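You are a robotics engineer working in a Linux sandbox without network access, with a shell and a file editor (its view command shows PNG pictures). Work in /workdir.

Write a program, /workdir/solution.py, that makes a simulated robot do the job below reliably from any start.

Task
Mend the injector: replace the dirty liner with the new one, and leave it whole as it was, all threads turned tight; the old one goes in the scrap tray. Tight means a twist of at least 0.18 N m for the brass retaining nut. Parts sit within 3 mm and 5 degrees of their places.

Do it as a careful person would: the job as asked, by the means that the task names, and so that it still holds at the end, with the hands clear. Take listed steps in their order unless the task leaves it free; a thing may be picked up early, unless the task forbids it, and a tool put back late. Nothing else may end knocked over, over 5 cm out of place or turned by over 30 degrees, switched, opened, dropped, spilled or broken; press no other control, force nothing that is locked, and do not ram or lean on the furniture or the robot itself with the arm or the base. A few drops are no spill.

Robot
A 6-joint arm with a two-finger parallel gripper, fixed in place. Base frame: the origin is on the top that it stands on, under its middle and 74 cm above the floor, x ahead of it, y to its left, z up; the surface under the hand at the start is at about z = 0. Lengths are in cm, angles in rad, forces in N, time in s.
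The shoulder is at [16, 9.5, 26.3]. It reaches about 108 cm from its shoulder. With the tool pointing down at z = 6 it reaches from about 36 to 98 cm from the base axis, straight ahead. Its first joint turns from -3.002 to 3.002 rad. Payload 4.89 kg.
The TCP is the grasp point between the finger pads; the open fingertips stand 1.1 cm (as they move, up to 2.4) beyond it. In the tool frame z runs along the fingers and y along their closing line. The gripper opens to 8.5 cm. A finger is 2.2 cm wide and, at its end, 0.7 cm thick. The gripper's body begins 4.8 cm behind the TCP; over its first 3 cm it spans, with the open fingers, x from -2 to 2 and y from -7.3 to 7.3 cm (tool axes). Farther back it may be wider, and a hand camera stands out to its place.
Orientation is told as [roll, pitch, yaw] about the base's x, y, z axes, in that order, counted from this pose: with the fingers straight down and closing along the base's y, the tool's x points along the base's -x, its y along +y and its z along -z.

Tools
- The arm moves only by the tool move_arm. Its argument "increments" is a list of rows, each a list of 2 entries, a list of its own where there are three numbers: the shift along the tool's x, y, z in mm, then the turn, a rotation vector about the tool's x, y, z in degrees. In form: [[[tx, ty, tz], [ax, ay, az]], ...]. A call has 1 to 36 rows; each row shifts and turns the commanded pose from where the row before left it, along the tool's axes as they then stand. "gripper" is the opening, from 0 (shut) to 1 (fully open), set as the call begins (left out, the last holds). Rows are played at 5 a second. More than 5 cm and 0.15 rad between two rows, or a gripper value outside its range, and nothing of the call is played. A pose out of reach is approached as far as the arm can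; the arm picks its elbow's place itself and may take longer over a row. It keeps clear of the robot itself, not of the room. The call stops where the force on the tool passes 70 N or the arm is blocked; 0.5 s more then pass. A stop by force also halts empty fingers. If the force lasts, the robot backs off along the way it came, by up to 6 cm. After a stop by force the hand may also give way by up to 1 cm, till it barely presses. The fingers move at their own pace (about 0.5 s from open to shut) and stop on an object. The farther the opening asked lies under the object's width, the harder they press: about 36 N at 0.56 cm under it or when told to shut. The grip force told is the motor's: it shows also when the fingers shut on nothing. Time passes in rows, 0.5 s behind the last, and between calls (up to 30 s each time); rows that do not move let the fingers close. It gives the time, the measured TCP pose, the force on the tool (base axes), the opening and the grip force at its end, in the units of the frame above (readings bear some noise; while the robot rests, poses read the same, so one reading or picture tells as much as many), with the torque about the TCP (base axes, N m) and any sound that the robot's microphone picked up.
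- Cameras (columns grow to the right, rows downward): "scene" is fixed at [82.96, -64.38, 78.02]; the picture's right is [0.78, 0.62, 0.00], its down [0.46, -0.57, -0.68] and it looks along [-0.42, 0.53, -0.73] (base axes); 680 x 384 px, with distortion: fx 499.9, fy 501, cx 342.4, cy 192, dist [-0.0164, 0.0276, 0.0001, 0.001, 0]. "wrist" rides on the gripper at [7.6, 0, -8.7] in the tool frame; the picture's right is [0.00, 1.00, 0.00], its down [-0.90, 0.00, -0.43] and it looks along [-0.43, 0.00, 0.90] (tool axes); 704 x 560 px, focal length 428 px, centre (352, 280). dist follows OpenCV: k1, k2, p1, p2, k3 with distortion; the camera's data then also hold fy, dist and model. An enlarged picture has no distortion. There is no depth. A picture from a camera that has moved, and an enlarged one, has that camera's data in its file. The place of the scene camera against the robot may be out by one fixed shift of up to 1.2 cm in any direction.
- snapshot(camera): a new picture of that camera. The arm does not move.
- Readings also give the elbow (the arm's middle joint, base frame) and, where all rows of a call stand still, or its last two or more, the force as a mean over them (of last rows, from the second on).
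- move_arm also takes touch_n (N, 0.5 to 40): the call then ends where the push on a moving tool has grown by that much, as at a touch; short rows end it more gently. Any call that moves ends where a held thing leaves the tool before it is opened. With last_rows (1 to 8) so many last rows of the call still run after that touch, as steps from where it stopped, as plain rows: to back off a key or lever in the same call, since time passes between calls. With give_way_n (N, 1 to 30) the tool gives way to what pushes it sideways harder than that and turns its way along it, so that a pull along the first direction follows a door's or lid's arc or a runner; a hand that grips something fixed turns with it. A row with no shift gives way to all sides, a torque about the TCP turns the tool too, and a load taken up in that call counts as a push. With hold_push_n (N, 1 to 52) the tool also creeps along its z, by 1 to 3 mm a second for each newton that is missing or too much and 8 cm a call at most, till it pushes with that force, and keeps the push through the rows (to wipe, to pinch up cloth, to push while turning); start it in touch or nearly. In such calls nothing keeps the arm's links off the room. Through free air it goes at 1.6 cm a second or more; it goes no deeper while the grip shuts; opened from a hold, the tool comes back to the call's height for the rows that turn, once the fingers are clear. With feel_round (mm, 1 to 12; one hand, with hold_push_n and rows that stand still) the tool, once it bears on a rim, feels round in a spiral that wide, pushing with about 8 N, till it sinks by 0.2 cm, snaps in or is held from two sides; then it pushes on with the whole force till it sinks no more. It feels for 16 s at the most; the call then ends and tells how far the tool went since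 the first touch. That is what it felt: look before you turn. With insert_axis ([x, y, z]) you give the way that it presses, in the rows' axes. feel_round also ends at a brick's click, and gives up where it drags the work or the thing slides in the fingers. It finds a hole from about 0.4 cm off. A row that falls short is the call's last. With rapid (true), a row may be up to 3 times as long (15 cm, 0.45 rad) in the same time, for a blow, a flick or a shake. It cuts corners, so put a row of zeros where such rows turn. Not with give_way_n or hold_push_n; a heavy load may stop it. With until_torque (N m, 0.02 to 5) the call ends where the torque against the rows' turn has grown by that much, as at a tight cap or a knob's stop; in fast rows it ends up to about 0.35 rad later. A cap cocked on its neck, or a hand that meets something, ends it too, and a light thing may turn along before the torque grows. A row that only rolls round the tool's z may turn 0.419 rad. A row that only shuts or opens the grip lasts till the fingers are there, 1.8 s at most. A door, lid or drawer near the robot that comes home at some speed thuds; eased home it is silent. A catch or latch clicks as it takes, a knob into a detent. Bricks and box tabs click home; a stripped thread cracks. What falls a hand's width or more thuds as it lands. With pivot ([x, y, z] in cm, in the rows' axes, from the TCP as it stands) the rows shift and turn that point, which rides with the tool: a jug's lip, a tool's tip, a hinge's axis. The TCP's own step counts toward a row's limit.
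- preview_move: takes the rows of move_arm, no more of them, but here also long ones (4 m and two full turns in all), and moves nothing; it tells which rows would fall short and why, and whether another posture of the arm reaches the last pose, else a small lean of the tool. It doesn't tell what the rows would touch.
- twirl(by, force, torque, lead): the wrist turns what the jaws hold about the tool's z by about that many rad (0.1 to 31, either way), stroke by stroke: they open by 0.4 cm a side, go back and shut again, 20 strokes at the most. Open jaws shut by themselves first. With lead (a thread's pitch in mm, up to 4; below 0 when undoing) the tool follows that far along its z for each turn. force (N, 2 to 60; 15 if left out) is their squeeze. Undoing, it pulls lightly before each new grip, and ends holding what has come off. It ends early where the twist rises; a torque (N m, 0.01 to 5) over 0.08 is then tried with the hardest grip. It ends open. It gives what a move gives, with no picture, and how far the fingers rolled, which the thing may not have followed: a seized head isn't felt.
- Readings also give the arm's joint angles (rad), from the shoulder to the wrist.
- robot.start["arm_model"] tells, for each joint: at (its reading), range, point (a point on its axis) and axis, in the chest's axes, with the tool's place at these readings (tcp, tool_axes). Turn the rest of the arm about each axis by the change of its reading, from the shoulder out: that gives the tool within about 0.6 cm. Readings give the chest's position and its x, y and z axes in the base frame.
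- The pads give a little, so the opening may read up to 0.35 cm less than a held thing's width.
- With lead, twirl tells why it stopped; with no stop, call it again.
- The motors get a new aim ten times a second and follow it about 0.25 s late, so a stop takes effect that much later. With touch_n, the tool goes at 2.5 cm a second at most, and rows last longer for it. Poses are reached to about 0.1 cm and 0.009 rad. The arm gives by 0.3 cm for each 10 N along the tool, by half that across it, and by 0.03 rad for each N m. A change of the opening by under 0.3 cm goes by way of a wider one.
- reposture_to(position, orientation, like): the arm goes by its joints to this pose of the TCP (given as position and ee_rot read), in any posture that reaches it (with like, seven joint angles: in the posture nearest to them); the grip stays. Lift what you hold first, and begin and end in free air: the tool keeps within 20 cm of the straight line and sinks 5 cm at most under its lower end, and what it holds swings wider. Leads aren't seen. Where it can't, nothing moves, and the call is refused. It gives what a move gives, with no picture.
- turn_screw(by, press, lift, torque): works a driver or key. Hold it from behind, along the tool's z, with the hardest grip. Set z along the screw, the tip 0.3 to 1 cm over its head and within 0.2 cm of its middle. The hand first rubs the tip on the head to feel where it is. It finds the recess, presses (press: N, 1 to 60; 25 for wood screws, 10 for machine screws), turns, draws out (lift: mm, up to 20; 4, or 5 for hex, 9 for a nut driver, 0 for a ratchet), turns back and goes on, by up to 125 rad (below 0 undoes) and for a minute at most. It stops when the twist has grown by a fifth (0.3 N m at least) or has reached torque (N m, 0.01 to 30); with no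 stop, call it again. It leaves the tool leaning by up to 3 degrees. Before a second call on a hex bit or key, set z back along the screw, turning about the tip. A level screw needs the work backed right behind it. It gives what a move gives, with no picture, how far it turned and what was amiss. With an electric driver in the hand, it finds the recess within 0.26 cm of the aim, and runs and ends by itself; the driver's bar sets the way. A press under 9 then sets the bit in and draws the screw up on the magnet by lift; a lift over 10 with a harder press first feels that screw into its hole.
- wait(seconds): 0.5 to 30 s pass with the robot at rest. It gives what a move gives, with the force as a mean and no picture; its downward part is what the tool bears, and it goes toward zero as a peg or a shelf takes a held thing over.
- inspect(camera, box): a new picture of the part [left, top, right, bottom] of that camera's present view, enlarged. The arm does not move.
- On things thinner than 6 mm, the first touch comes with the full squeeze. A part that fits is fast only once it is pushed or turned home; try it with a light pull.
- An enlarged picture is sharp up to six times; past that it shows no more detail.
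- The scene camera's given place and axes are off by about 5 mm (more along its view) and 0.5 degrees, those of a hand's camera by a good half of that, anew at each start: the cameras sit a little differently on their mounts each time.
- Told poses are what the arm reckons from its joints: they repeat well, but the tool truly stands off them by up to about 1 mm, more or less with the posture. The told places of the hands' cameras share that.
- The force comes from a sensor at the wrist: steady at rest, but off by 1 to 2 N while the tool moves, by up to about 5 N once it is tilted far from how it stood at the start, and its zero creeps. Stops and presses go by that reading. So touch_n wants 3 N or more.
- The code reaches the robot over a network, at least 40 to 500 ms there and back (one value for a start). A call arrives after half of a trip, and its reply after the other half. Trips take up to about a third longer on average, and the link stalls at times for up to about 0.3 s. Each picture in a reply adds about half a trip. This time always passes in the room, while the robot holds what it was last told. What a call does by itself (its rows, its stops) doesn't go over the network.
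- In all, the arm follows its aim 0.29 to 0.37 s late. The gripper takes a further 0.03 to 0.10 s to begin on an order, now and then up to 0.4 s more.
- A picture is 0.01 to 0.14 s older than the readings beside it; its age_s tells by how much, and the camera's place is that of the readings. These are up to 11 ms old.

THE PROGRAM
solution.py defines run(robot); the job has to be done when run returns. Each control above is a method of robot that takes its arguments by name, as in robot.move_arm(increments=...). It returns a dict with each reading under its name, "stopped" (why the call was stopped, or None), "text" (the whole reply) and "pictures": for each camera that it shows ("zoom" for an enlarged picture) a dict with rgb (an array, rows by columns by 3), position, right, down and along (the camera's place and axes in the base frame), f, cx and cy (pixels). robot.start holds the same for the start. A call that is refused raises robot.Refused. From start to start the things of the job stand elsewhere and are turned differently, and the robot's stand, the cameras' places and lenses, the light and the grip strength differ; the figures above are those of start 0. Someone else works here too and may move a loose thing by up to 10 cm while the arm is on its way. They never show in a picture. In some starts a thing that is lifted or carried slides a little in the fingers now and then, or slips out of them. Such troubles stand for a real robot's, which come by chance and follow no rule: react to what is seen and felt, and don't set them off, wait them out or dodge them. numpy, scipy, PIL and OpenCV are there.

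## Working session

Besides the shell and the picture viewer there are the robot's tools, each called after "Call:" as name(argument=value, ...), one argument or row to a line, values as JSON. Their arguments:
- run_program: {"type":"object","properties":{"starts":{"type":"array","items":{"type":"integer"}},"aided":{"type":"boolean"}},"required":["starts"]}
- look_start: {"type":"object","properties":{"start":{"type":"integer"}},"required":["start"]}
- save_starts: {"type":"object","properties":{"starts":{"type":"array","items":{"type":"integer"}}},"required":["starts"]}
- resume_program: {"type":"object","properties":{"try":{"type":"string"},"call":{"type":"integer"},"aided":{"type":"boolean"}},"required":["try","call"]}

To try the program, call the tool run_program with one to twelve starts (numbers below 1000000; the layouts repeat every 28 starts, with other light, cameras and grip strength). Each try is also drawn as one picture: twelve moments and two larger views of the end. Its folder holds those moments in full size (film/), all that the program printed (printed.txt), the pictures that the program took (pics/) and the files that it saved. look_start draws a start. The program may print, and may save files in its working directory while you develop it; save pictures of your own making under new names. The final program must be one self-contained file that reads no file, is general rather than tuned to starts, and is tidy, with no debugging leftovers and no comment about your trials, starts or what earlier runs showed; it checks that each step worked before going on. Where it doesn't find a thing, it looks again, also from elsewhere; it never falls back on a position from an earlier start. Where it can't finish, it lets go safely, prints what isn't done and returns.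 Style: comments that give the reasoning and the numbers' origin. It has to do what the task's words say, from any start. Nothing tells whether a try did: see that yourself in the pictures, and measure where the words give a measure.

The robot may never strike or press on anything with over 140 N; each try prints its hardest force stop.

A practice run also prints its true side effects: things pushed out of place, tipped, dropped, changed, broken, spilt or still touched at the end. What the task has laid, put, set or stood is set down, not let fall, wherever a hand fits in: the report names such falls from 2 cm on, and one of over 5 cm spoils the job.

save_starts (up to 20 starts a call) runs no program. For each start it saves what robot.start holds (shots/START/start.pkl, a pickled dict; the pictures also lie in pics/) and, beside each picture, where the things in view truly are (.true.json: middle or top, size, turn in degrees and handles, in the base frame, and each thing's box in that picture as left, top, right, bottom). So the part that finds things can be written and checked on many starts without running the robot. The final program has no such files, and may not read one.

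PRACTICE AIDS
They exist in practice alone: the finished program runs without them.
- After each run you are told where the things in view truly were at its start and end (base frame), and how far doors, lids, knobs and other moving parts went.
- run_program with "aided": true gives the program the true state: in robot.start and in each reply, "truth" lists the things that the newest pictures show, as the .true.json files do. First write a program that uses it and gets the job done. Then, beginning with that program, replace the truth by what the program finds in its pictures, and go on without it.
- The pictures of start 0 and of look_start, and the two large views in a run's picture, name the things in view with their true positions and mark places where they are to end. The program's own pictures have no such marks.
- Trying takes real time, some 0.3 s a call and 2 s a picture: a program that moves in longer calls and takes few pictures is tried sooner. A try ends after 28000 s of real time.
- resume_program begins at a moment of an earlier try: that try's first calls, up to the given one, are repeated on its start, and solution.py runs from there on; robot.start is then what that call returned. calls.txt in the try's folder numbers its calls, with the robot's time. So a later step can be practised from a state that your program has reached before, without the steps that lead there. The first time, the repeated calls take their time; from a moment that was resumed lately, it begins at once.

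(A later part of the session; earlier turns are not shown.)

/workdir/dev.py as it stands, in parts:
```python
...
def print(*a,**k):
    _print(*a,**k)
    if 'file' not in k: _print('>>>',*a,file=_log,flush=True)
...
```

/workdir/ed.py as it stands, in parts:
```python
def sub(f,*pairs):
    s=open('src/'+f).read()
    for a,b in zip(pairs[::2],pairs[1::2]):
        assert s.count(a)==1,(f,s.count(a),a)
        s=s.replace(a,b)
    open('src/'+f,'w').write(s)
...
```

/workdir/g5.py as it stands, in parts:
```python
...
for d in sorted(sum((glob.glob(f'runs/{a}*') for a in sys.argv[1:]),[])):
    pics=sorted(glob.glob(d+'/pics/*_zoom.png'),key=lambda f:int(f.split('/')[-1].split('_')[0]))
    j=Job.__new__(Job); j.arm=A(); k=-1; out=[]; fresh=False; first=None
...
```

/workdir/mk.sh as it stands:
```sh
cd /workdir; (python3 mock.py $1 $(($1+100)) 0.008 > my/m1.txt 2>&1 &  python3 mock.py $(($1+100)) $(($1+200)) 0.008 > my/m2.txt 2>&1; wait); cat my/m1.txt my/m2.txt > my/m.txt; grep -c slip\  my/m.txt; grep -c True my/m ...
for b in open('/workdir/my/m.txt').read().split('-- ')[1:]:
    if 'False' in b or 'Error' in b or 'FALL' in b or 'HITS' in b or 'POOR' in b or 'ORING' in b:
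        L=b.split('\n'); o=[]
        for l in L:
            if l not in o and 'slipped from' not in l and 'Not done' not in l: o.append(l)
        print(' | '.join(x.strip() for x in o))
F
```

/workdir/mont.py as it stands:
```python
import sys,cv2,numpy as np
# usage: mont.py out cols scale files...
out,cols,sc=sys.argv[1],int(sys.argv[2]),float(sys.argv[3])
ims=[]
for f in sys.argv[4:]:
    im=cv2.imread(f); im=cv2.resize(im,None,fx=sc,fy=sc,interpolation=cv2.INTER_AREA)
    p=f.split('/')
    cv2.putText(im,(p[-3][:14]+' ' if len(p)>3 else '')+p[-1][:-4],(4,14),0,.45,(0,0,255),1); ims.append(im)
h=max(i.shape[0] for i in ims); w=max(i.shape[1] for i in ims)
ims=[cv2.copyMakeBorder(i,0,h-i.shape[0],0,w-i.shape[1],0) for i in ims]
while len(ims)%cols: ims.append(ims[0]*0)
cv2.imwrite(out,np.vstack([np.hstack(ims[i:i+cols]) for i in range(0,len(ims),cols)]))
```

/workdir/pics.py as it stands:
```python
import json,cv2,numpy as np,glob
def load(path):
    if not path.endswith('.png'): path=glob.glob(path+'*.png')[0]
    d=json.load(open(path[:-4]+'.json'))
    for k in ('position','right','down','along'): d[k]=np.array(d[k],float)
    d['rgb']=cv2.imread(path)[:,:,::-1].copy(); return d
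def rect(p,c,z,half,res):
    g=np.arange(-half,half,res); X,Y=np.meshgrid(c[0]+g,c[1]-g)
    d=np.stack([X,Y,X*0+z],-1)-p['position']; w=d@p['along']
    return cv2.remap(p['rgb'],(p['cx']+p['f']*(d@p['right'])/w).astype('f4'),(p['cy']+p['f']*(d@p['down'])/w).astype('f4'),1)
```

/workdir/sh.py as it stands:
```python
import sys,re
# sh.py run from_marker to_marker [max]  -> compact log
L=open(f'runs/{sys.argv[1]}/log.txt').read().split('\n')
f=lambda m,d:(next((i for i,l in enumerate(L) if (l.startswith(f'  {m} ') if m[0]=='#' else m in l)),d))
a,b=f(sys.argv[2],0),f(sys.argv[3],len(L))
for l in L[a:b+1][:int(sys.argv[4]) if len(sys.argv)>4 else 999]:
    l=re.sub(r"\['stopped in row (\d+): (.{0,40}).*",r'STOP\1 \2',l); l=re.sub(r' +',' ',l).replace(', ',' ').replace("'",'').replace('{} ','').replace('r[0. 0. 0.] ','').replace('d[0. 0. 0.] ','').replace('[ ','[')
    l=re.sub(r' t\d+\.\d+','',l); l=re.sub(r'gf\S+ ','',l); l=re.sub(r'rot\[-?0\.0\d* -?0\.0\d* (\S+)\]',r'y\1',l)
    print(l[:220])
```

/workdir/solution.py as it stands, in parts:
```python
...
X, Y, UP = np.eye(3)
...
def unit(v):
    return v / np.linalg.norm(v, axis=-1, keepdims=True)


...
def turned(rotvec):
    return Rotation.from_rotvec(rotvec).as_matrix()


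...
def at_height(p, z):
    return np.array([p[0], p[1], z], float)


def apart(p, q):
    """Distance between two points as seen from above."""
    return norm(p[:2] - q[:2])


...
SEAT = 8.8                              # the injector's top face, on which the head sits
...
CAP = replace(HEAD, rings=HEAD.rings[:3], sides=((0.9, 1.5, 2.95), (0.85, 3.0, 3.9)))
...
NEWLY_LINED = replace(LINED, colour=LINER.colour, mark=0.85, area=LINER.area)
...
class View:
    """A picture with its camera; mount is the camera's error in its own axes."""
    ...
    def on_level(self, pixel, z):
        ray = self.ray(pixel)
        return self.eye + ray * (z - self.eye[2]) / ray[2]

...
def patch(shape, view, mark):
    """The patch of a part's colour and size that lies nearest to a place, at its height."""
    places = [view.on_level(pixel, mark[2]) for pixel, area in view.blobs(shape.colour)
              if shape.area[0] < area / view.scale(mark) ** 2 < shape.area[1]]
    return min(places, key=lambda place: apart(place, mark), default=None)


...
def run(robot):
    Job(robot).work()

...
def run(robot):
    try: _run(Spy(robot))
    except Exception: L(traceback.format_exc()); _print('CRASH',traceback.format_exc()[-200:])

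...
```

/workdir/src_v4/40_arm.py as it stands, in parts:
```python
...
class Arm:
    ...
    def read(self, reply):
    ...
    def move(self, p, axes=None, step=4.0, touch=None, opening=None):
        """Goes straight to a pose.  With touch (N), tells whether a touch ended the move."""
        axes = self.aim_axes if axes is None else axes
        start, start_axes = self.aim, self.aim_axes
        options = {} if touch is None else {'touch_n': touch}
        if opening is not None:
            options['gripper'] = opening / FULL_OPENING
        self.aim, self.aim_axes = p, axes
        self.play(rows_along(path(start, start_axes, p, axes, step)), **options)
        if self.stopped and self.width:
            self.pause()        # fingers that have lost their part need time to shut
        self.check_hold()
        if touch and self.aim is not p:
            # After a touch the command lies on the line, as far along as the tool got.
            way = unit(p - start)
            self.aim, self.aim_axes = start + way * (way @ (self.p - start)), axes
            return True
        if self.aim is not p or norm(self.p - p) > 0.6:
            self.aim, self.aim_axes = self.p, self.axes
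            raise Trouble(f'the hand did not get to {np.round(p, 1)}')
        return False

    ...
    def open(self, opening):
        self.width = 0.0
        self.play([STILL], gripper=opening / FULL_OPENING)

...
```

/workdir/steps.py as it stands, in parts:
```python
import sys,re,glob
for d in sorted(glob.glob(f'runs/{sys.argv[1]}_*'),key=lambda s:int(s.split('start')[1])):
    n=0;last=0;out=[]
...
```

```bash
cd /workdir; python3 - <<'EOF'
import re
def short(l):
    l=re.sub(r"\['stopped in row (\d+): (.{0,24}).*",r'STOP\1 \2',l); l=re.sub(r' +',' ',l).replace(', ',' ').replace("'",''); l=re.sub(r' r\[0. 0. 0.\]| t\d+\.\d+|j6 \S+|Tz\S+|TRUE.*','',l); return l.strip()[:170]
for d in ('025_start115','026_start112','026_start117'):
    s=open(f'/workdir/runs/{d}/log.txt').read().split('\n'); print('==',d)
    for k,l in enumerate(s):
        if l.startswith('>>> While'):
            g=max(i for i in range(k) if s[i].startswith('grip ->'))
            print(short(s[g]),'| lines since',k-g)
            for x in [x for x in s[g:k] if re.match(r'  #\d+ t',x)][-4:]: print('   ',short(x))
            print(l)
EOF
```

```text
== 025_start115
grip -> None brass nut grasp [-0.026 0. 2.48 ] [ 0. 0. -1.] | lines since 7
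    #194 n4 d[ 0. 0. -15.] {touch_n: 7} p[34.87 44.39 4.04] rot[-0.002 0.0 2.658] F[-0.1 0.5 -1.9]  gap3.51 gf29.8
    #197 n4 d[ 0. 0. -124.8] {} p[34.85 44.37 16.55] rot[-0.003 0.0 2.658] F[0.0 -0.4 -1.1]  gap0.0 gf24.2
>>> While putting the nut back: the part slipped from the fingers.
== 026_start112
grip -> None septum head grasp [-0.015 0. 3.42 ] [ 0.004 0. -1. ] | lines since 7
    #97 n5 d[ 0. 0. -21.5] {touch_n: 7} p[48.97 -18.97 14.33] rot[0.002 0.004 1.565] F[-0.2 -0.1 -0.5]  gap1.79 gf24.3
    #100 n1 d[ 0. 0. -8.2] {} p[48.95 -18.97 15.11] rot[0.002 0.004 1.565] F[-0.6 -0.8 -1.1]  gap1.79 gf25.3
    #101 n4 d[110.8 86.1 0. ] r[ 0. 0. 19.] {} p[39.01 -28.91 15.12] rot[-0.002 0.0 1.239] F[-0.1 0.4 0.3]  gap0.0 gf19.0
>>> While taking the head off: the part slipped from the fingers.
grip -> None brass nut grasp [0.029 0. 2.5 ] [-0.003 0. -1. ] | lines since 8
    #384 n3 d[ 0. 0. -15.] {touch_n: 7} p[48.1 -30.38 3.99] rot[0.002 -0.002 0.684] F[-1.0 -0.1 -1.6]  gap3.61 gf25.0
    #387 n4 d[ 0. 0. -125.1] {} p[48.0 -30.43 16.54] rot[-0.003 -0.004 0.682] F[-0.4 -0.3 -0.8]  gap0.0 gf18.1  STOP4 the held thing left the
    #388 n2 d[0. 0. 0.] {} p[48.01 -30.42 16.52] rot[-0.003 -0.004 0.682] F[-0.84 -0.2 -0.84]  gap0.0 gf18.5
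>>> While putting the nut back: the part slipped from the fingers.
grip -> None brass nut grasp [0.03 0. 2.47] [ 0.001 0. -1. ] | lines since 7
    #414 n4 d[ 0. 0. -15.] {touch_n: 7} p[50.07 -32.21 3.98] rot[0.0 0.001 1.815] F[-1.6 -0.3 -2.2]  gap3.61 gf25.0
    #417 n4 d[ 0. 0. -124.7] {} p[50.02 -32.16 16.47] rot[0.0 0.001 1.815] F[-1.5 -0.4 -1.1]  gap2.52 gf0.1  [heard: thud]
>>> While putting the nut back: the part slipped from the fingers.
grip -> None brass nut grasp [0.017 0. 1.222] [-0.723 0. 0.691] | lines since 31
    #498 n2 d[0. 0. 0.] {} p[50.82 -29.56 2.89] rot[0.004 -0.667 -2.517] F[-1.71 -1.76 0.08]  gap3.61 gf24.7
    #499 n1 d[0. 0. 0.] {gripper: 0.606} p[50.82 -29.56 2.89] rot[0.004 -0.667 -2.515] F[-1.57 -1.48 -0.29]  gap5.15 gf0.1
    #500 n1 d[-11.6 0. -36.3] r[-0. 0. 0.] {} p[51.91 -28.8 6.45] rot[0.004 -0.667 -2.515] F[-1.6 -2.4 -1.4]  gap5.15 gf0.0
    #503 n3 d[-56.8 0. -79.7] {} p[52.24 -28.46 16.21] rot[0.005 -0.665 -2.515] F[-1.0 -2.4 -1.1]  gap5.15 gf0.0
>>> While putting the nut back: the hand did not get to [ 51.7 -28.9  16.3].
grip -> None brass nut grasp [1.264 0. 2.364] [-0.672 0. -0.74 ] | lines since 7
    #521 n3 d[11.3 0. -9.9] {touch_n: 7} p[48.06 -31.25 3.89] rot[0.005 0.855 -2.505] F[-0.5 -0.6 -0.6]  gap3.47 gf25.1
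    #524 n4 d[102.3 0. -89.9] {} p[48.06 -31.29 17.56] rot[-0.004 0.854 -2.506] F[-0.7 -0.5 -0.1]  gap0.0 gf20.5  STOP4 the held thing left the
    #525 n2 d[0. 0. 0.] {} p[48.05 -31.29 17.56] rot[-0.004 0.854 -2.506] F[-0.76 -0.62 -0.22]  gap0.0 gf20.4
>>> While putting the nut back: the part slipped from the fingers.
== 026_start117
grip -> None brass nut grasp [-0.014 0. 2.48 ] [ 0.004 0. -1. ] | lines since 9
    #225 n3 d[ 0. 0. -15.] {touch_n: 7} p[49.6 -40.54 3.94] rot[0.002 0.004 -0.822] F[0.0 1.2 -2.2]  gap3.48 gf38.4
    #228 n4 d[ 0. 0. -124.9] {} p[49.59 -40.53 16.51] rot[0.002 0.004 -0.822] F[0.5 0.7 -1.7]  gap3.48 gf0.2  [heard: thud]
    #229 n5 d[ 46.7 101.9 -7.9] r[ 0. 0. -37.] {} p[49.75 -39.6 16.52] rot[0.002 0.006 -0.762] F[-1.1 2.1 -0.8]  gap0.0 gf31.9  STOP3 the held thing left the
    #230 n2 d[0. 0. 0.] {} p[49.72 -39.63 16.53] rot[0.002 0.004 -0.764] F[-0.22 1.85 -0.4]  gap0.0 gf31.5
>>> While putting the nut back: the part slipped from the fingers.
grip -> None brass nut grasp [-0.136 0. 1.084] [-0.62 0. 0.785] | lines since 8
    #291 n4 d[ 9.7 0. -11.5] {touch_n: 7} p[58.15 -34.8 4.04] rot[0.0 0.7 0.061] F[-1.4 -0.4 -0.7]  gap3.53 gf38.6
    #301 n4 d[ 86.2 0. -102.3] {} p[58.11 -34.8 17.47] rot[0.002 0.698 0.061] F[-0.8 0.3 0.1]  gap3.53 gf38.5
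    #302 n30 d[-31.6 -60.6 1.9] r[-59. -40. 162.] {} p[49.47 -40.58 17.43] rot[-0.002 0.004 -3.021] F[0.7 1.0 -1.4]  gap0.0 gf28.4  [heard: thud stopped in row 30: the held t
    #303 n2 d[0. 0. 0.] {} p[49.47 -40.58 17.43] rot[-0.002 0.004 -3.021] F[0.74 0.7 -1.17]  gap0.0 gf28.3
>>> While putting the nut back: the part slipped from the fingers.
```

```bash
cd /workdir && python3 sh.py 026_start112 "#492" "#499" 14 | cut -c1-170 | grep -v "fit \|see_grasp"; python3 - <<'EOF'
from ed import *
sub('40_arm.py',
"""            way = unit(p - start)
            self.aim, self.aim_axes = start + way * (way @ (self.p - start)), axes
            return True
""",
"""            way, turn = p - start, Rotation.from_matrix(start_axes.T @ axes).as_rotvec()
            done = way @ (self.p - start) / max(way @ way, 1e-6)
            self.aim = start + done * way
            self.aim_axes = start_axes @ turned(np.clip(done, 0, 1) * turn)
            return True
""")
EOF
sh build.sh final; awk 'length>100' solution.py; sh mk.sh 400; python3 -m pyflakes solution.py 2>&1 | head; tail -5 solution.py; cp solution.py final_a.py
```

```text
 #492 n6 d[15.1 -0. -4.9] r[-0. -43. -0.] p[50.9 -29.47 17.61] rot[0.007 -0.754 -2.518] F[-1.9 -1.8 -2.0] Tz-0.01 gap3.61 j6 2.093 
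 #493 n1 d[6.2 0. 6.7] p[50.89 -29.5 16.73] rot[0.009 -0.752 -2.518] F[-1.6 -2.5 -0.9] Tz-0.09 gap3.61 j6 2.093 
 #494 inspect
check_grasp -> None brass nut grasp [0.017 0. 1.222] [-0.723 0. 0.691]
 #495 n4 d[85.3 0. 91.5] r[0. -0. 0.] {touch_n: 6} p[50.88 -29.53 4.22] rot[0.009 -0.752 -2.518] F[-1.1 -1.5 -0.8] Tz-0.01 gap3.61 j6 2.093 
 #496 inspect
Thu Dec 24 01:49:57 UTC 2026
187
190
400 | slip septum head [ 45.17 -23.44   2.2 ] [ 0.1 -1.   0. ] | While putting the head back: the fingers can not get round the septum head. | False 331 682 | 
407 | slip brass nut [ 53.04 -26.56   2.97] [0.92 0.39 0.  ] | While putting the nut back: the fingers can not get round the brass nut. | False 334 685 | 
431 | slip septum head [ 51.74 -21.39   1.2 ] [0. 0. 1.] | While putting the head back: there is no clear way for the hand. | False 119 219 | 
478 | slip brass nut [ 56.9  -34.58   0.  ] [0. 0. 1.] | slip dirty liner [ 39.12 -19.     0.42] [ 0.32 -0.95  0.  ] | slip septum head [ 52.38 -23.72   2.2 ] [ 0.25 -0.97  0.  ] | While putting the head back: the fingers can not get round the septum head. | False 350 708 | 
481 | slip dirty liner [ 50.23 -18.88   0.  ] [0. 0. 1.] | slip septum head [ 51.66 -29.91   2.2 ] [0.06 1.   0.  ] | While putting the head back: the fingers can not get round the septum head. | False 349 690 | 
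486 | slip brass nut [ 50.83 -15.36   1.6 ] [-0. -0. -1.] | slip brass nut [ 44.89 -24.04   2.97] [ 0.76 -0.65  0.  ] | While putting the nut back: there is no clear way for the hand. | False 184 325 | 
495 | slip septum head [ 52.35 -26.51   1.2 ] [0. 0. 1.] | slip septum head [ 43.84 -27.8    2.2 ] [ 0.99 -0.16  0.  ] | While putting the head back: the fingers can not get round the septum head. | False 306 612 | 
501 | slip brass nut [ 48.52 -29.09   2.97] [-0.21  0.98  0.  ] | While putting the nut back: the fingers can not get round the brass nut. | False 332 665 | 
526 | slip brass nut [ 45.02 -25.77   1.2 ] [0. 0. 1.] | While putting the nut back: there is no clear way for the hand. | False 119 209 | 
594 | slip new liner [ 62.11 -23.4    1.42] [0.99 0.14 0.  ] | slip new liner [ 64.35 -22.7    1.  ] [0. 0. 1.] | slip new liner [ 64.44 -21.6    0.42] [1.   0.07 0.  ] | While putting the new liner in: there is no clear way for the hand. | False 145 247 | 
python3.13: No module named pyflakes
        print('The injector is mended.')


def run(robot):
    Job(robot).work()
```

Call:
run_program(
  starts=[148,149,150,151,152,153,154,155,156,157,158,159],
)

```text
start 148: the program ran to its end; ended at 375 s after 262 calls; force stops 0; side effects: none; picture: runs/027_start148/film.png
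truly, at the start (base frame, cm): new liner middle [63.9, -29.1, 4.9], turned -7.0 degrees; septum head middle [49.0, -29.0, 10.6], turned 0.0 degrees; green septum cap middle [49.0, -29.0, 12.3], turned 0.0 degrees; brass retaining nut middle [49.0, -29.0, 9.1], turned 0.0 degrees; inj scrap top [31.9, -25.5, 0.4], turned 14.0 degrees
truly, at the end (base frame, cm): septum head middle [48.9, -28.9, 10.6], turned 0.0 degrees; green septum cap middle [48.9, -28.9, 12.3], turned 0.0 degrees; brass retaining nut middle [49.0, -28.9, 9.1], turned 168.0 degrees; dirty liner middle [31.8, -25.4, 0.8], turned 136.0 degrees; inj scrap top [32.1, -25.3, 0.4], turned 14.0 degrees; injector stand middle [49.0, -28.9, 4.4], turned 0.0 degrees; liner board middle [63.9, -29.6, 2.2], turned -7.0 degrees; scrap tray middle [32.1, -25.3, 1.2], turned 14.0 degrees; injector leaflet middle [72.5, -4.0, 13.3], turned 5.0 degrees; teal t-shirt middle [30.9, 0.8, 5.4], its own corners (two of the hem, then the upper outer ends) [[22.7, 3.8, 0.6], [26.1, 2.0, 0.5], [23.2, -3.9, 3.0], [23.5, -3.9, 0.5]], the middle of its top edge [33.4, 1.2, 9.6], 11% lying open
The nut is tight at 0.38 N m.
The injector is mended.

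start 149: the program ran to its end; ended at 387 s after 268 calls; force stops 0; side effects: none; picture: runs/027_start149/film.png
truly, at the start (base frame, cm): new liner middle [68.2, -34.3, 4.9], turned 3.0 degrees; septum head middle [49.0, -34.0, 10.6], turned 0.0 degrees; green septum cap middle [49.0, -34.0, 12.3], turned 0.0 degrees; brass retaining nut middle [49.0, -34.0, 9.1], turned 0.0 degrees; inj scrap top [31.5, -30.4, 0.4], turned -21.0 degrees; scrap tray middle [31.5, -30.4, 1.2], turned -21.0 degrees; injector stand middle [49.0, -34.0, 4.4], turned 0.0 degrees; teal t-shirt middle [30.9, -4.2, 5.4], its own corners (two of the hem, then the upper outer ends) [[22.7, -1.2, 0.6], [26.1, -3.0, 0.5], [23.2, -8.9, 3.0], [23.5, -8.9, 0.5]], the middle of its top edge [33.4, -3.8, 9.6], 11% lying open; white laundry tub middle [32.0, -4.0, 3.8], turned 0.0 degrees
truly, at the end (base frame, cm): new liner middle [49.0, -34.0, 6.5], turned -10.0 degrees; septum head middle [49.0, -34.0, 10.6], turned -1.0 degrees; green septum cap middle [49.0, -34.0, 12.3], turned -1.0 degrees; brass retaining nut middle [49.0, -34.0, 9.1], turned 170.0 degrees; dirty liner middle [31.2, -30.7, 0.8], turned -140.0 degrees; inj scrap top [31.2, -30.6, 0.4], turned -22.0 degrees; injector stand middle [49.0, -34.0, 4.4], turned 0.0 degrees; scrap tray middle [31.2, -30.6, 1.2], turned -22.0 degrees; liner board middle [68.2, -34.9, 2.2], turned 3.0 degrees; injector leaflet middle [69.1, -6.3, 13.3], turned 20.0 degrees; teal t-shirt middle [30.9, -4.2, 5.4], its own corners (two of the hem, then the upper outer ends) [[22.7, -1.2, 0.6], [26.1, -3.0, 0.5], [23.2, -8.9, 3.0], [23.5, -8.9, 0.5]], the middle of its top edge [33.4, -3.8, 9.6], 11% lying open
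The nut is tight at 0.40 N m.
The injector is mended.

start 150: the program ran to its end; ended at 381 s after 275 calls; force stops 0; side effects: none; picture: runs/027_start150/film.png
truly, at the start (base frame, cm): new liner middle [63.0, -24.2, 4.9], turned -6.0 degrees; septum head middle [49.0, -24.0, 10.6], turned 0.0 degrees; green septum cap middle [49.0, -24.0, 12.3], turned 0.0 degrees; brass retaining nut middle [49.0, -24.0, 9.1], turned 0.0 degrees; inj scrap top [30.4, -22.3, 0.4], turned -40.0 degrees; injector leaflet middle [69.6, 7.6, 13.3], turned -3.0 degrees; teal t-shirt middle [30.9, 5.8, 5.4], its own corners (two of the hem, then the upper outer ends) [[22.7, 8.8, 0.6], [26.1, 7.0, 0.5], [23.2, 1.0, 3.0], [23.5, 1.1, 0.5]], the middle of its top edge [33.4, 6.2, 9.6], 11% lying open; white laundry tub middle [32.0, 6.0, 3.8], turned 0.0 degrees; injector stand middle [49.0, -24.0, 4.4], turned 0.0 degrees
truly, at the end (base frame, cm): septum head middle [49.0, -23.8, 10.6], turned 1.0 degrees; green septum cap middle [49.0, -23.8, 12.3], turned 1.0 degrees; brass retaining nut middle [49.0, -23.8, 9.1], turned 163.0 degrees; dirty liner middle [30.5, -22.3, 0.8], turned -130.0 degrees; inj scrap top [30.3, -22.2, 0.4], turned -40.0 degrees; injector stand middle [49.0, -23.8, 4.4], turned 1.0 degrees; liner board middle [62.9, -24.8, 2.2], turned -6.0 degrees; scrap tray middle [30.3, -22.2, 1.2], turned -40.0 degrees; teal t-shirt middle [30.9, 5.8, 5.4], its own corners (two of the hem, then the upper outer ends) [[22.7, 8.8, 0.6], [26.1, 7.0, 0.5], [23.2, 1.0, 3.0], [23.5, 1.1, 0.5]], the middle of its top edge [33.4, 6.2, 9.6], 11% lying open; injector leaflet middle [69.6, 7.6, 13.3], turned -3.0 degrees
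The nut is tight at 0.35 N m.
The injector is mended.

start 151: the program ran to its end; ended at 486 s after 282 calls; force stops 0; side effects: none; picture: runs/027_start151/film.png
truly, at the start (base frame, cm): new liner middle [65.8, -29.4, 4.9], turned 3.0 degrees; septum head middle [49.0, -29.0, 10.6], turned 0.0 degrees; green septum cap middle [49.0, -29.0, 12.3], turned 0.0 degrees; brass retaining nut middle [49.0, -29.0, 9.1], turned 0.0 degrees; inj scrap top [29.3, -31.6, 0.4], turned -20.0 degrees; scrap tray middle [29.3, -31.6, 1.2], turned -20.0 degrees; injector stand middle [49.0, -29.0, 4.4], turned 0.0 degrees; teal t-shirt middle [30.9, 0.8, 5.4], its own corners (two of the hem, then the upper outer ends) [[22.7, 3.8, 0.6], [26.1, 2.0, 0.5], [23.2, -3.9, 3.0], [23.5, -3.9, 0.5]], the middle of its top edge [33.4, 1.2, 9.6], 11% lying open
truly, at the end (base frame, cm): septum head middle [49.1, -29.0, 10.6], turned 1.0 degrees; green septum cap middle [49.1, -29.0, 12.3], turned 1.0 degrees; brass retaining nut middle [49.0, -29.0, 9.1], turned 165.0 degrees; dirty liner middle [29.5, -31.9, 0.8], turned -109.0 degrees; inj scrap top [29.1, -31.6, 0.4], turned -20.0 degrees; injector stand middle [49.0, -29.0, 4.4], turned 0.0 degrees; liner board middle [65.9, -30.0, 2.2], turned 3.0 degrees; scrap tray middle [29.1, -31.6, 1.2], turned -20.0 degrees; injector leaflet middle [67.5, -3.0, 13.3], turned -9.0 degrees; teal t-shirt middle [30.9, 0.8, 5.4], its own corners (two of the hem, then the upper outer ends) [[22.7, 3.8, 0.6], [26.1, 2.0, 0.5], [23.2, -3.9, 3.0], [23.5, -3.9, 0.5]], the middle of its top edge [33.4, 1.2, 9.6], 11% lying open
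The nut is tight at 0.42 N m.
The injector is mended.

start 152: the program ran to its end; ended at 801 s after 507 calls; force stops 0; side effects: none; picture: runs/027_start152/film.png
truly, at the start (base frame, cm): new liner middle [32.0, -20.5, 4.9], turned -174.0 degrees; septum head middle [51.0, -21.0, 10.6], turned -180.0 degrees; green septum cap middle [51.0, -21.0, 12.3], turned -180.0 degrees; brass retaining nut middle [51.0, -21.0, 9.1], turned -180.0 degrees; inj scrap top [72.1, -23.9, 0.4], turned 158.0 degrees; injector leaflet middle [31.5, -44.4, 13.3], turned 160.0 degrees; liner board middle [31.9, -19.9, 2.2], turned -174.0 degrees; injector stand middle [51.0, -21.0, 4.4], turned 180.0 degrees
truly, at the end (base frame, cm): septum head middle [50.9, -20.9, 10.6], turned -174.0 degrees; green septum cap middle [50.9, -20.9, 12.3], turned -174.0 degrees; brass retaining nut middle [50.9, -21.0, 9.1], turned -81.0 degrees; dirty liner middle [72.9, -23.7, 0.8], turned 36.0 degrees; inj scrap top [72.6, -24.0, 0.4], turned 156.0 degrees; injector stand middle [50.9, -21.0, 4.4], turned -180.0 degrees; liner board middle [31.9, -19.9, 2.2], turned -174.0 degrees; injector leaflet middle [31.5, -44.4, 13.3], turned 160.0 degrees; scrap tray middle [72.6, -24.0, 1.2], turned 156.0 degrees; teal t-shirt middle [69.1, -50.8, 5.4], its own corners (two of the hem, then the upper outer ends) [[77.3, -53.8, 0.6], [73.9, -52.0, 0.5], [76.8, -46.1, 3.0], [76.5, -46.1, 0.5]], the middle of its top edge [66.6, -51.2, 9.6], 11% lying open
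While putting the nut back: the part slipped from the fingers.
While putting the nut back: the part slipped from the fingers.
While putting the nut back: the part slipped from the fingers.
The nut is tight at 0.41 N m.
The injector is mended.

start 153: the program ran to its end; ended at 436 s after 292 calls; force stops 0; side effects: none; picture: runs/027_start153/film.png
truly, at the start (base frame, cm): new liner middle [35.2, -20.9, 4.9], turned 177.0 degrees; septum head middle [51.0, -21.0, 10.6], turned -180.0 degrees; green septum cap middle [51.0, -21.0, 12.3], turned -180.0 degrees; brass retaining nut middle [51.0, -21.0, 9.1], turned -180.0 degrees; inj scrap top [69.9, -24.1, 0.4], turned -168.0 degrees
truly, at the end (base frame, cm): septum head middle [50.9, -21.0, 10.6], turned -178.0 degrees; green septum cap middle [50.9, -21.0, 12.3], turned -178.0 degrees; brass retaining nut middle [50.9, -21.0, 9.1], turned 107.0 degrees; dirty liner middle [69.7, -23.9, 0.8], turned 104.0 degrees; inj scrap top [70.3, -23.9, 0.4], turned -168.0 degrees; injector stand middle [50.9, -21.0, 4.4], turned -180.0 degrees; liner board middle [35.3, -20.3, 2.2], turned 177.0 degrees; scrap tray middle [70.3, -23.9, 1.2], turned -168.0 degrees; injector leaflet middle [28.1, -47.1, 13.3], turned -172.0 degrees; teal t-shirt middle [69.1, -50.8, 5.4], its own corners (two of the hem, then the upper outer ends) [[77.3, -53.8, 0.6], [73.9, -52.0, 0.5], [76.8, -46.1, 3.0], [76.5, -46.1, 0.5]], the middle of its top edge [66.6, -51.2, 9.6], 11% lying open
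The nut is tight at 0.41 N m.
The injector is mended.

start 154: the program ran to its end; ended at 427 s after 258 calls; force stops 0; side effects: none; picture: runs/027_start154/film.png
truly, at the start (base frame, cm): new liner middle [68.0, -29.2, 4.9], turned 9.0 degrees; septum head middle [49.0, -29.0, 10.6], turned 0.0 degrees; green septum cap middle [49.0, -29.0, 12.3], turned 0.0 degrees; brass retaining nut middle [49.0, -29.0, 9.1], turned 0.0 degrees; inj scrap top [26.4, -23.8, 0.4], turned -17.0 degrees; scrap tray middle [26.4, -23.8, 1.2], turned -17.0 degrees
truly, at the end (base frame, cm): septum head middle [49.1, -28.9, 10.6], turned 0.0 degrees; green septum cap middle [49.1, -28.9, 12.3], turned 0.0 degrees; brass retaining nut middle [49.0, -28.9, 9.1], turned 166.0 degrees; dirty liner middle [26.3, -23.6, 0.8], turned -110.0 degrees; inj scrap top [25.9, -23.6, 0.4], turned -17.0 degrees; injector stand middle [49.0, -28.9, 4.4], turned 0.0 degrees; liner board middle [68.1, -29.8, 2.2], turned 9.0 degrees; scrap tray middle [25.9, -23.6, 1.2], turned -17.0 degrees; injector leaflet middle [70.9, -3.0, 13.3], turned -18.0 degrees; teal t-shirt middle [30.9, 0.8, 5.4], its own corners (two of the hem, then the upper outer ends) [[22.7, 3.8, 0.6], [26.1, 2.0, 0.5], [23.2, -3.9, 3.0], [23.5, -3.9, 0.5]], the middle of its top edge [33.4, 1.2, 9.6], 11% lying open
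The nut is tight at 0.37 N m.
The injector is mended.

start 155: the program ran to its end; ended at 349 s after 248 calls; force stops 0; side effects: none; picture: runs/027_start155/film.png
truly, at the start (base frame, cm): new liner middle [66.7, -34.2, 4.9], turned 2.0 degrees; septum head middle [49.0, -34.0, 10.6], turned 0.0 degrees; green septum cap middle [49.0, -34.0, 12.3], turned 0.0 degrees; brass retaining nut middle [49.0, -34.0, 9.1], turned 0.0 degrees; inj scrap top [29.5, -37.5, 0.4], turned 23.0 degrees; injector leaflet middle [67.5, -2.9, 13.3], turned 4.0 degrees; teal t-shirt middle [30.9, -4.2, 5.4], its own corners (two of the hem, then the upper outer ends) [[22.7, -1.2, 0.6], [26.1, -3.0, 0.5], [23.2, -8.9, 3.0], [23.5, -8.9, 0.5]], the middle of its top edge [33.4, -3.8, 9.6], 11% lying open
truly, at the end (base frame, cm): new liner middle [49.0, -33.9, 6.5], turned -7.0 degrees; septum head middle [49.0, -33.9, 10.6], turned 9.0 degrees; green septum cap middle [49.0, -33.9, 12.3], turned 9.0 degrees; brass retaining nut middle [49.0, -33.9, 9.1], turned 85.0 degrees; dirty liner middle [29.7, -37.2, 0.8], turned 115.0 degrees; inj scrap top [30.2, -37.2, 0.4], turned 23.0 degrees; injector stand middle [49.0, -33.9, 4.4], turned 0.0 degrees; liner board middle [66.7, -34.8, 2.2], turned 2.0 degrees; scrap tray middle [30.2, -37.2, 1.2], turned 23.0 degrees; injector leaflet middle [67.5, -2.9, 13.3], turned 4.0 degrees; teal t-shirt middle [30.9, -4.2, 5.4], its own corners (two of the hem, then the upper outer ends) [[22.7, -1.2, 0.6], [26.1, -3.0, 0.5], [23.2, -8.9, 3.0], [23.5, -8.9, 0.5]], the middle of its top edge [33.4, -3.8, 9.6], 11% lying open
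The nut is tight at 0.40 N m.
The injector is mended.

start 156: the program ran to its end; ended at 541 s after 346 calls; force stops 0; side effects: none; picture: runs/027_start156/film.png
truly, at the start (base frame, cm): new liner middle [35.3, -20.6, 4.9], turned 158.0 degrees; septum head middle [51.0, -21.0, 10.6], turned -180.0 degrees; green septum cap middle [51.0, -21.0, 12.3], turned -180.0 degrees; brass retaining nut middle [51.0, -21.0, 9.1], turned -180.0 degrees; inj scrap top [70.8, -22.8, 0.4], turned -154.0 degrees
truly, at the end (base frame, cm): septum head middle [50.9, -20.8, 10.6], turned -116.0 degrees; green septum cap middle [50.9, -20.8, 12.3], turned -116.0 degrees; brass retaining nut middle [50.9, -20.8, 9.1], turned 150.0 degrees; dirty liner middle [70.6, -22.9, 0.8], turned 116.0 degrees; inj scrap top [71.4, -22.6, 0.4], turned -154.0 degrees; injector stand middle [50.9, -20.8, 4.4], turned -180.0 degrees; liner board middle [35.6, -20.0, 2.2], turned 158.0 degrees; scrap tray middle [71.4, -22.6, 1.2], turned -154.0 degrees; injector leaflet middle [32.5, -50.9, 13.3], turned -173.0 degrees; teal t-shirt middle [69.1, -50.8, 5.4], its own corners (two of the hem, then the upper outer ends) [[77.3, -53.8, 0.6], [73.9, -52.0, 0.5], [76.8, -46.1, 3.0], [76.5, -46.1, 0.5]], the middle of its top edge [66.6, -51.2, 9.6], 11% lying open
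While putting the head back: the part slipped from the fingers.
The nut is tight at 0.38 N m.
The injector is mended.

start 157: the program ran to its end; ended at 364 s after 259 calls; force stops 0; side effects: none; picture: runs/027_start157/film.png
truly, at the start (base frame, cm): new liner middle [63.7, -29.1, 4.9], turned 3.0 degrees; septum head middle [49.0, -29.0, 10.6], turned 0.0 degrees; green septum cap middle [49.0, -29.0, 12.3], turned 0.0 degrees; brass retaining nut middle [49.0, -29.0, 9.1], turned 0.0 degrees; inj scrap top [30.8, -27.2, 0.4], turned -19.0 degrees; scrap tray middle [30.8, -27.2, 1.2], turned -19.0 degrees; injector stand middle [49.0, -29.0, 4.4], turned 0.0 degrees
truly, at the end (base frame, cm): septum head middle [49.0, -28.8, 10.6], turned 0.0 degrees; green septum cap middle [49.0, -28.8, 12.3], turned 0.0 degrees; brass retaining nut middle [49.0, -28.8, 9.1], turned 155.0 degrees; dirty liner middle [30.7, -27.3, 0.8], turned -140.0 degrees; inj scrap top [30.8, -27.2, 0.4], turned -19.0 degrees; injector stand middle [49.0, -28.8, 4.4], turned 0.0 degrees; liner board middle [63.7, -29.7, 2.2], turned 3.0 degrees; scrap tray middle [30.8, -27.2, 1.2], turned -19.0 degrees; injector leaflet middle [70.8, -2.4, 13.3], turned 4.0 degrees; teal t-shirt middle [30.9, 0.8, 5.4], its own corners (two of the hem, then the upper outer ends) [[22.7, 3.8, 0.6], [26.1, 2.0, 0.5], [23.2, -3.9, 3.0], [23.5, -3.9, 0.5]], the middle of its top edge [33.4, 1.2, 9.6], 11% lying open
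The nut is tight at 0.40 N m.
The injector is mended.

start 158: the program ran to its end; ended at 392 s after 294 calls; force stops 0; side effects: none; picture: runs/027_start158/film.png
truly, at the start (base frame, cm): new liner middle [66.4, -29.4, 4.9], turned 0.0 degrees; septum head middle [49.0, -29.0, 10.6], turned 0.0 degrees; green septum cap middle [49.0, -29.0, 12.3], turned 0.0 degrees; brass retaining nut middle [49.0, -29.0, 9.1], turned 0.0 degrees; inj scrap top [29.1, -28.6, 0.4], turned 10.0 degrees; injector leaflet middle [67.8, -7.9, 13.3], turned 11.0 degrees; teal t-shirt middle [30.9, 0.8, 5.4], its own corners (two of the hem, then the upper outer ends) [[22.7, 3.8, 0.6], [26.1, 2.0, 0.5], [23.2, -3.9, 3.0], [23.5, -3.9, 0.5]], the middle of its top edge [33.4, 1.2, 9.6], 11% lying open; white laundry tub middle [32.0, 1.0, 3.8], turned 0.0 degrees; injector stand middle [49.0, -29.0, 4.4], turned 0.0 degrees
truly, at the end (base frame, cm): septum head middle [48.9, -29.0, 10.6], turned 4.0 degrees; green septum cap middle [48.9, -29.0, 12.3], turned 4.0 degrees; brass retaining nut middle [48.9, -29.0, 9.1], turned 66.0 degrees; dirty liner middle [29.1, -29.2, 0.8], turned -111.0 degrees; inj scrap top [28.7, -28.9, 0.4], turned 8.0 degrees; injector stand middle [48.9, -29.0, 4.4], turned 0.0 degrees; liner board middle [66.4, -30.0, 2.2], turned 0.0 degrees; injector leaflet middle [67.8, -7.9, 13.3], turned 11.0 degrees; scrap tray middle [28.7, -28.9, 1.2], turned 8.0 degrees; teal t-shirt middle [30.9, 0.8, 5.4], its own corners (two of the hem, then the upper outer ends) [[22.7, 3.8, 0.6], [26.1, 2.0, 0.5], [23.2, -3.9, 3.0], [23.5, -3.9, 0.5]], the middle of its top edge [33.4, 1.2, 9.6], 11% lying open
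The nut is tight at 0.37 N m.
The injector is mended.

start 159: the program ran to its end; ended at 400 s after 275 calls; force stops 0; side effects: none; picture: runs/027_start159/film.png
truly, at the start (base frame, cm): new liner middle [68.4, -24.1, 4.9], turned -6.0 degrees; septum head middle [49.0, -24.0, 10.6], turned 0.0 degrees; green septum cap middle [49.0, -24.0, 12.3], turned 0.0 degrees; brass retaining nut middle [49.0, -24.0, 9.1], turned 0.0 degrees; inj scrap top [26.4, -22.4, 0.4], turned -9.0 degrees
truly, at the end (base frame, cm): septum head middle [49.0, -24.1, 10.6], turned -1.0 degrees; green septum cap middle [49.0, -24.1, 12.3], turned -1.0 degrees; brass retaining nut middle [48.9, -24.0, 9.1], turned 135.0 degrees; dirty liner middle [26.6, -22.7, 0.8], turned -100.0 degrees; inj scrap top [25.9, -22.3, 0.4], turned -9.0 degrees; injector stand middle [48.9, -24.0, 4.4], turned 0.0 degrees; liner board middle [68.3, -24.7, 2.2], turned -6.0 degrees; injector leaflet middle [68.5, -0.4, 13.3], turned -4.0 degrees; scrap tray middle [25.9, -22.3, 1.2], turned -9.0 degrees; teal t-shirt middle [30.9, 5.8, 5.4], its own corners (two of the hem, then the upper outer ends) [[22.7, 8.8, 0.6], [26.1, 7.0, 0.5], [23.2, 1.1, 3.0], [23.5, 1.1, 0.5]], the middle of its top edge [33.4, 6.2, 9.6], 11% lying open
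The nut is tight at 0.36 N m.
The injector is mended.
```

```bash
cd /workdir && cmp solution.py final_a.py; cat > g7.py <<'EOF'
import glob,sys,subprocess
from solution import *
from pics import load
out=[]
for d in sorted(glob.glob(f'runs/{sys.argv[1]}_*')):
    pics=sorted(glob.glob(d+'/pics/*_zoom.png'),key=lambda f:int(f.split('/')[-1].split('_')[0]))
    v=View(load(pics[5])); seat=at_height(patch(CAP,v,v.on_level(np.array([352,280.]),SEAT+3.55)),SEAT)
    for f in pics[12:]:
        v=View(load(f)); m=patch(NEWLY_LINED,v,seat+0.85*UP)
        if m is not None and apart(m,seat)<0.9 and v.eye[2]<24.5: out.append(f); break
    out.append(pics[-1])
subprocess.run(['python3','mont.py','my/a.png','6','0.36']+out); print(len(out))
EOF
python3 g7.py 027
```

```text
23
```

View /workdir/my/a.png

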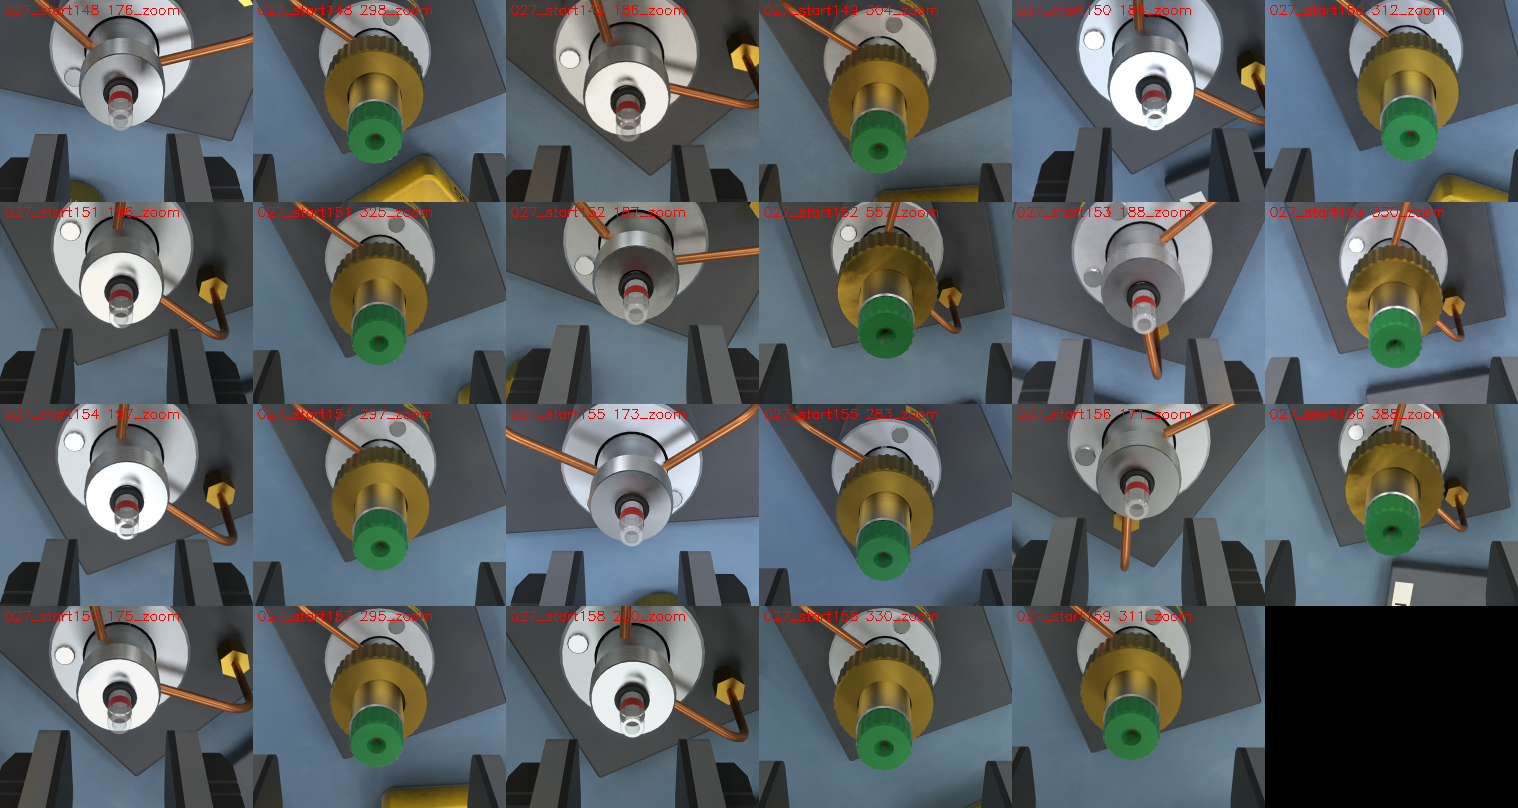

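View /workdir/runs/027_start152/film.png

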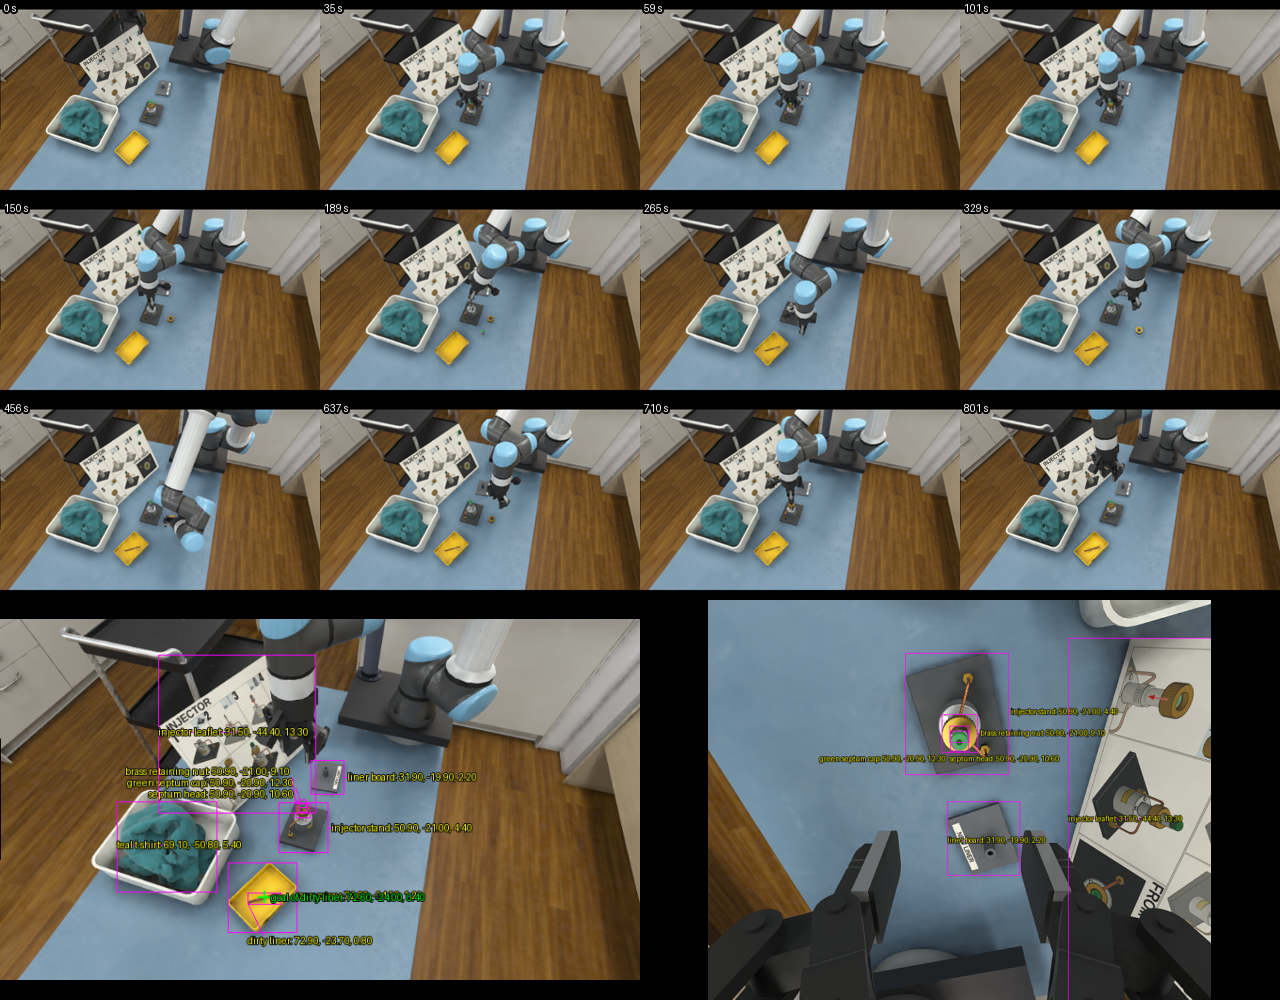

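```bash
cd /workdir && F=$(ls runs/027_start159/pics/*_zoom.png | awk -F/ '{split($NF,a,"_"); if (a[1]+0>=150 && a[1]+0<=235) print}'); python3 mont.py my/a.png 5 0.36 $F; grep -n -i "start [0-9]\|trial\|debug\|open(['\"]\|truth\|earlier run\|TODO" solution.py; grep -n "print(" solution.py; wc -l solution.py; cmp solution.py runs/027_start159/solution.py && echo same-as-run; python3 - <<'EOF'
import ast,re
s=open('/workdir/solution.py').read(); t=ast.parse(s)
names=[n.name for n in ast.walk(t) if isinstance(n,(ast.FunctionDef,ast.ClassDef))]+[x.id for n in t.body if isinstance(n,ast.Assign) for y in n.targets for x in ast.walk(y) if isinstance(x,ast.Name)]
print('unused:',[n for n in names if len(re.findall(r'\b'+n+r'\b',s))<2])
EOF
```

```text
1611:        print(f'The nut is tight at {twist:.2f} N m.')
1656:                    print(f'While {name}: {trouble}.')
1660:                print('Not done:', ', '.join(name for name, _ in steps[number:]))
1663:        print('The injector is mended.')
1667 solution.py
same-as-run
unused: ['run']
```

View /workdir/my/a.png

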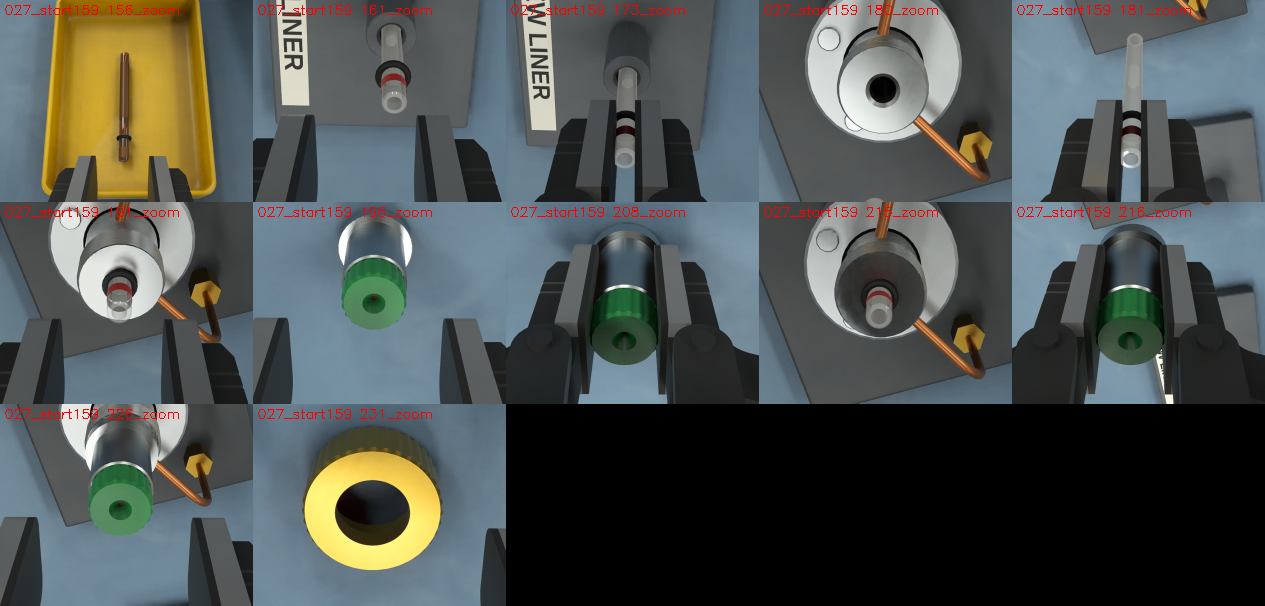

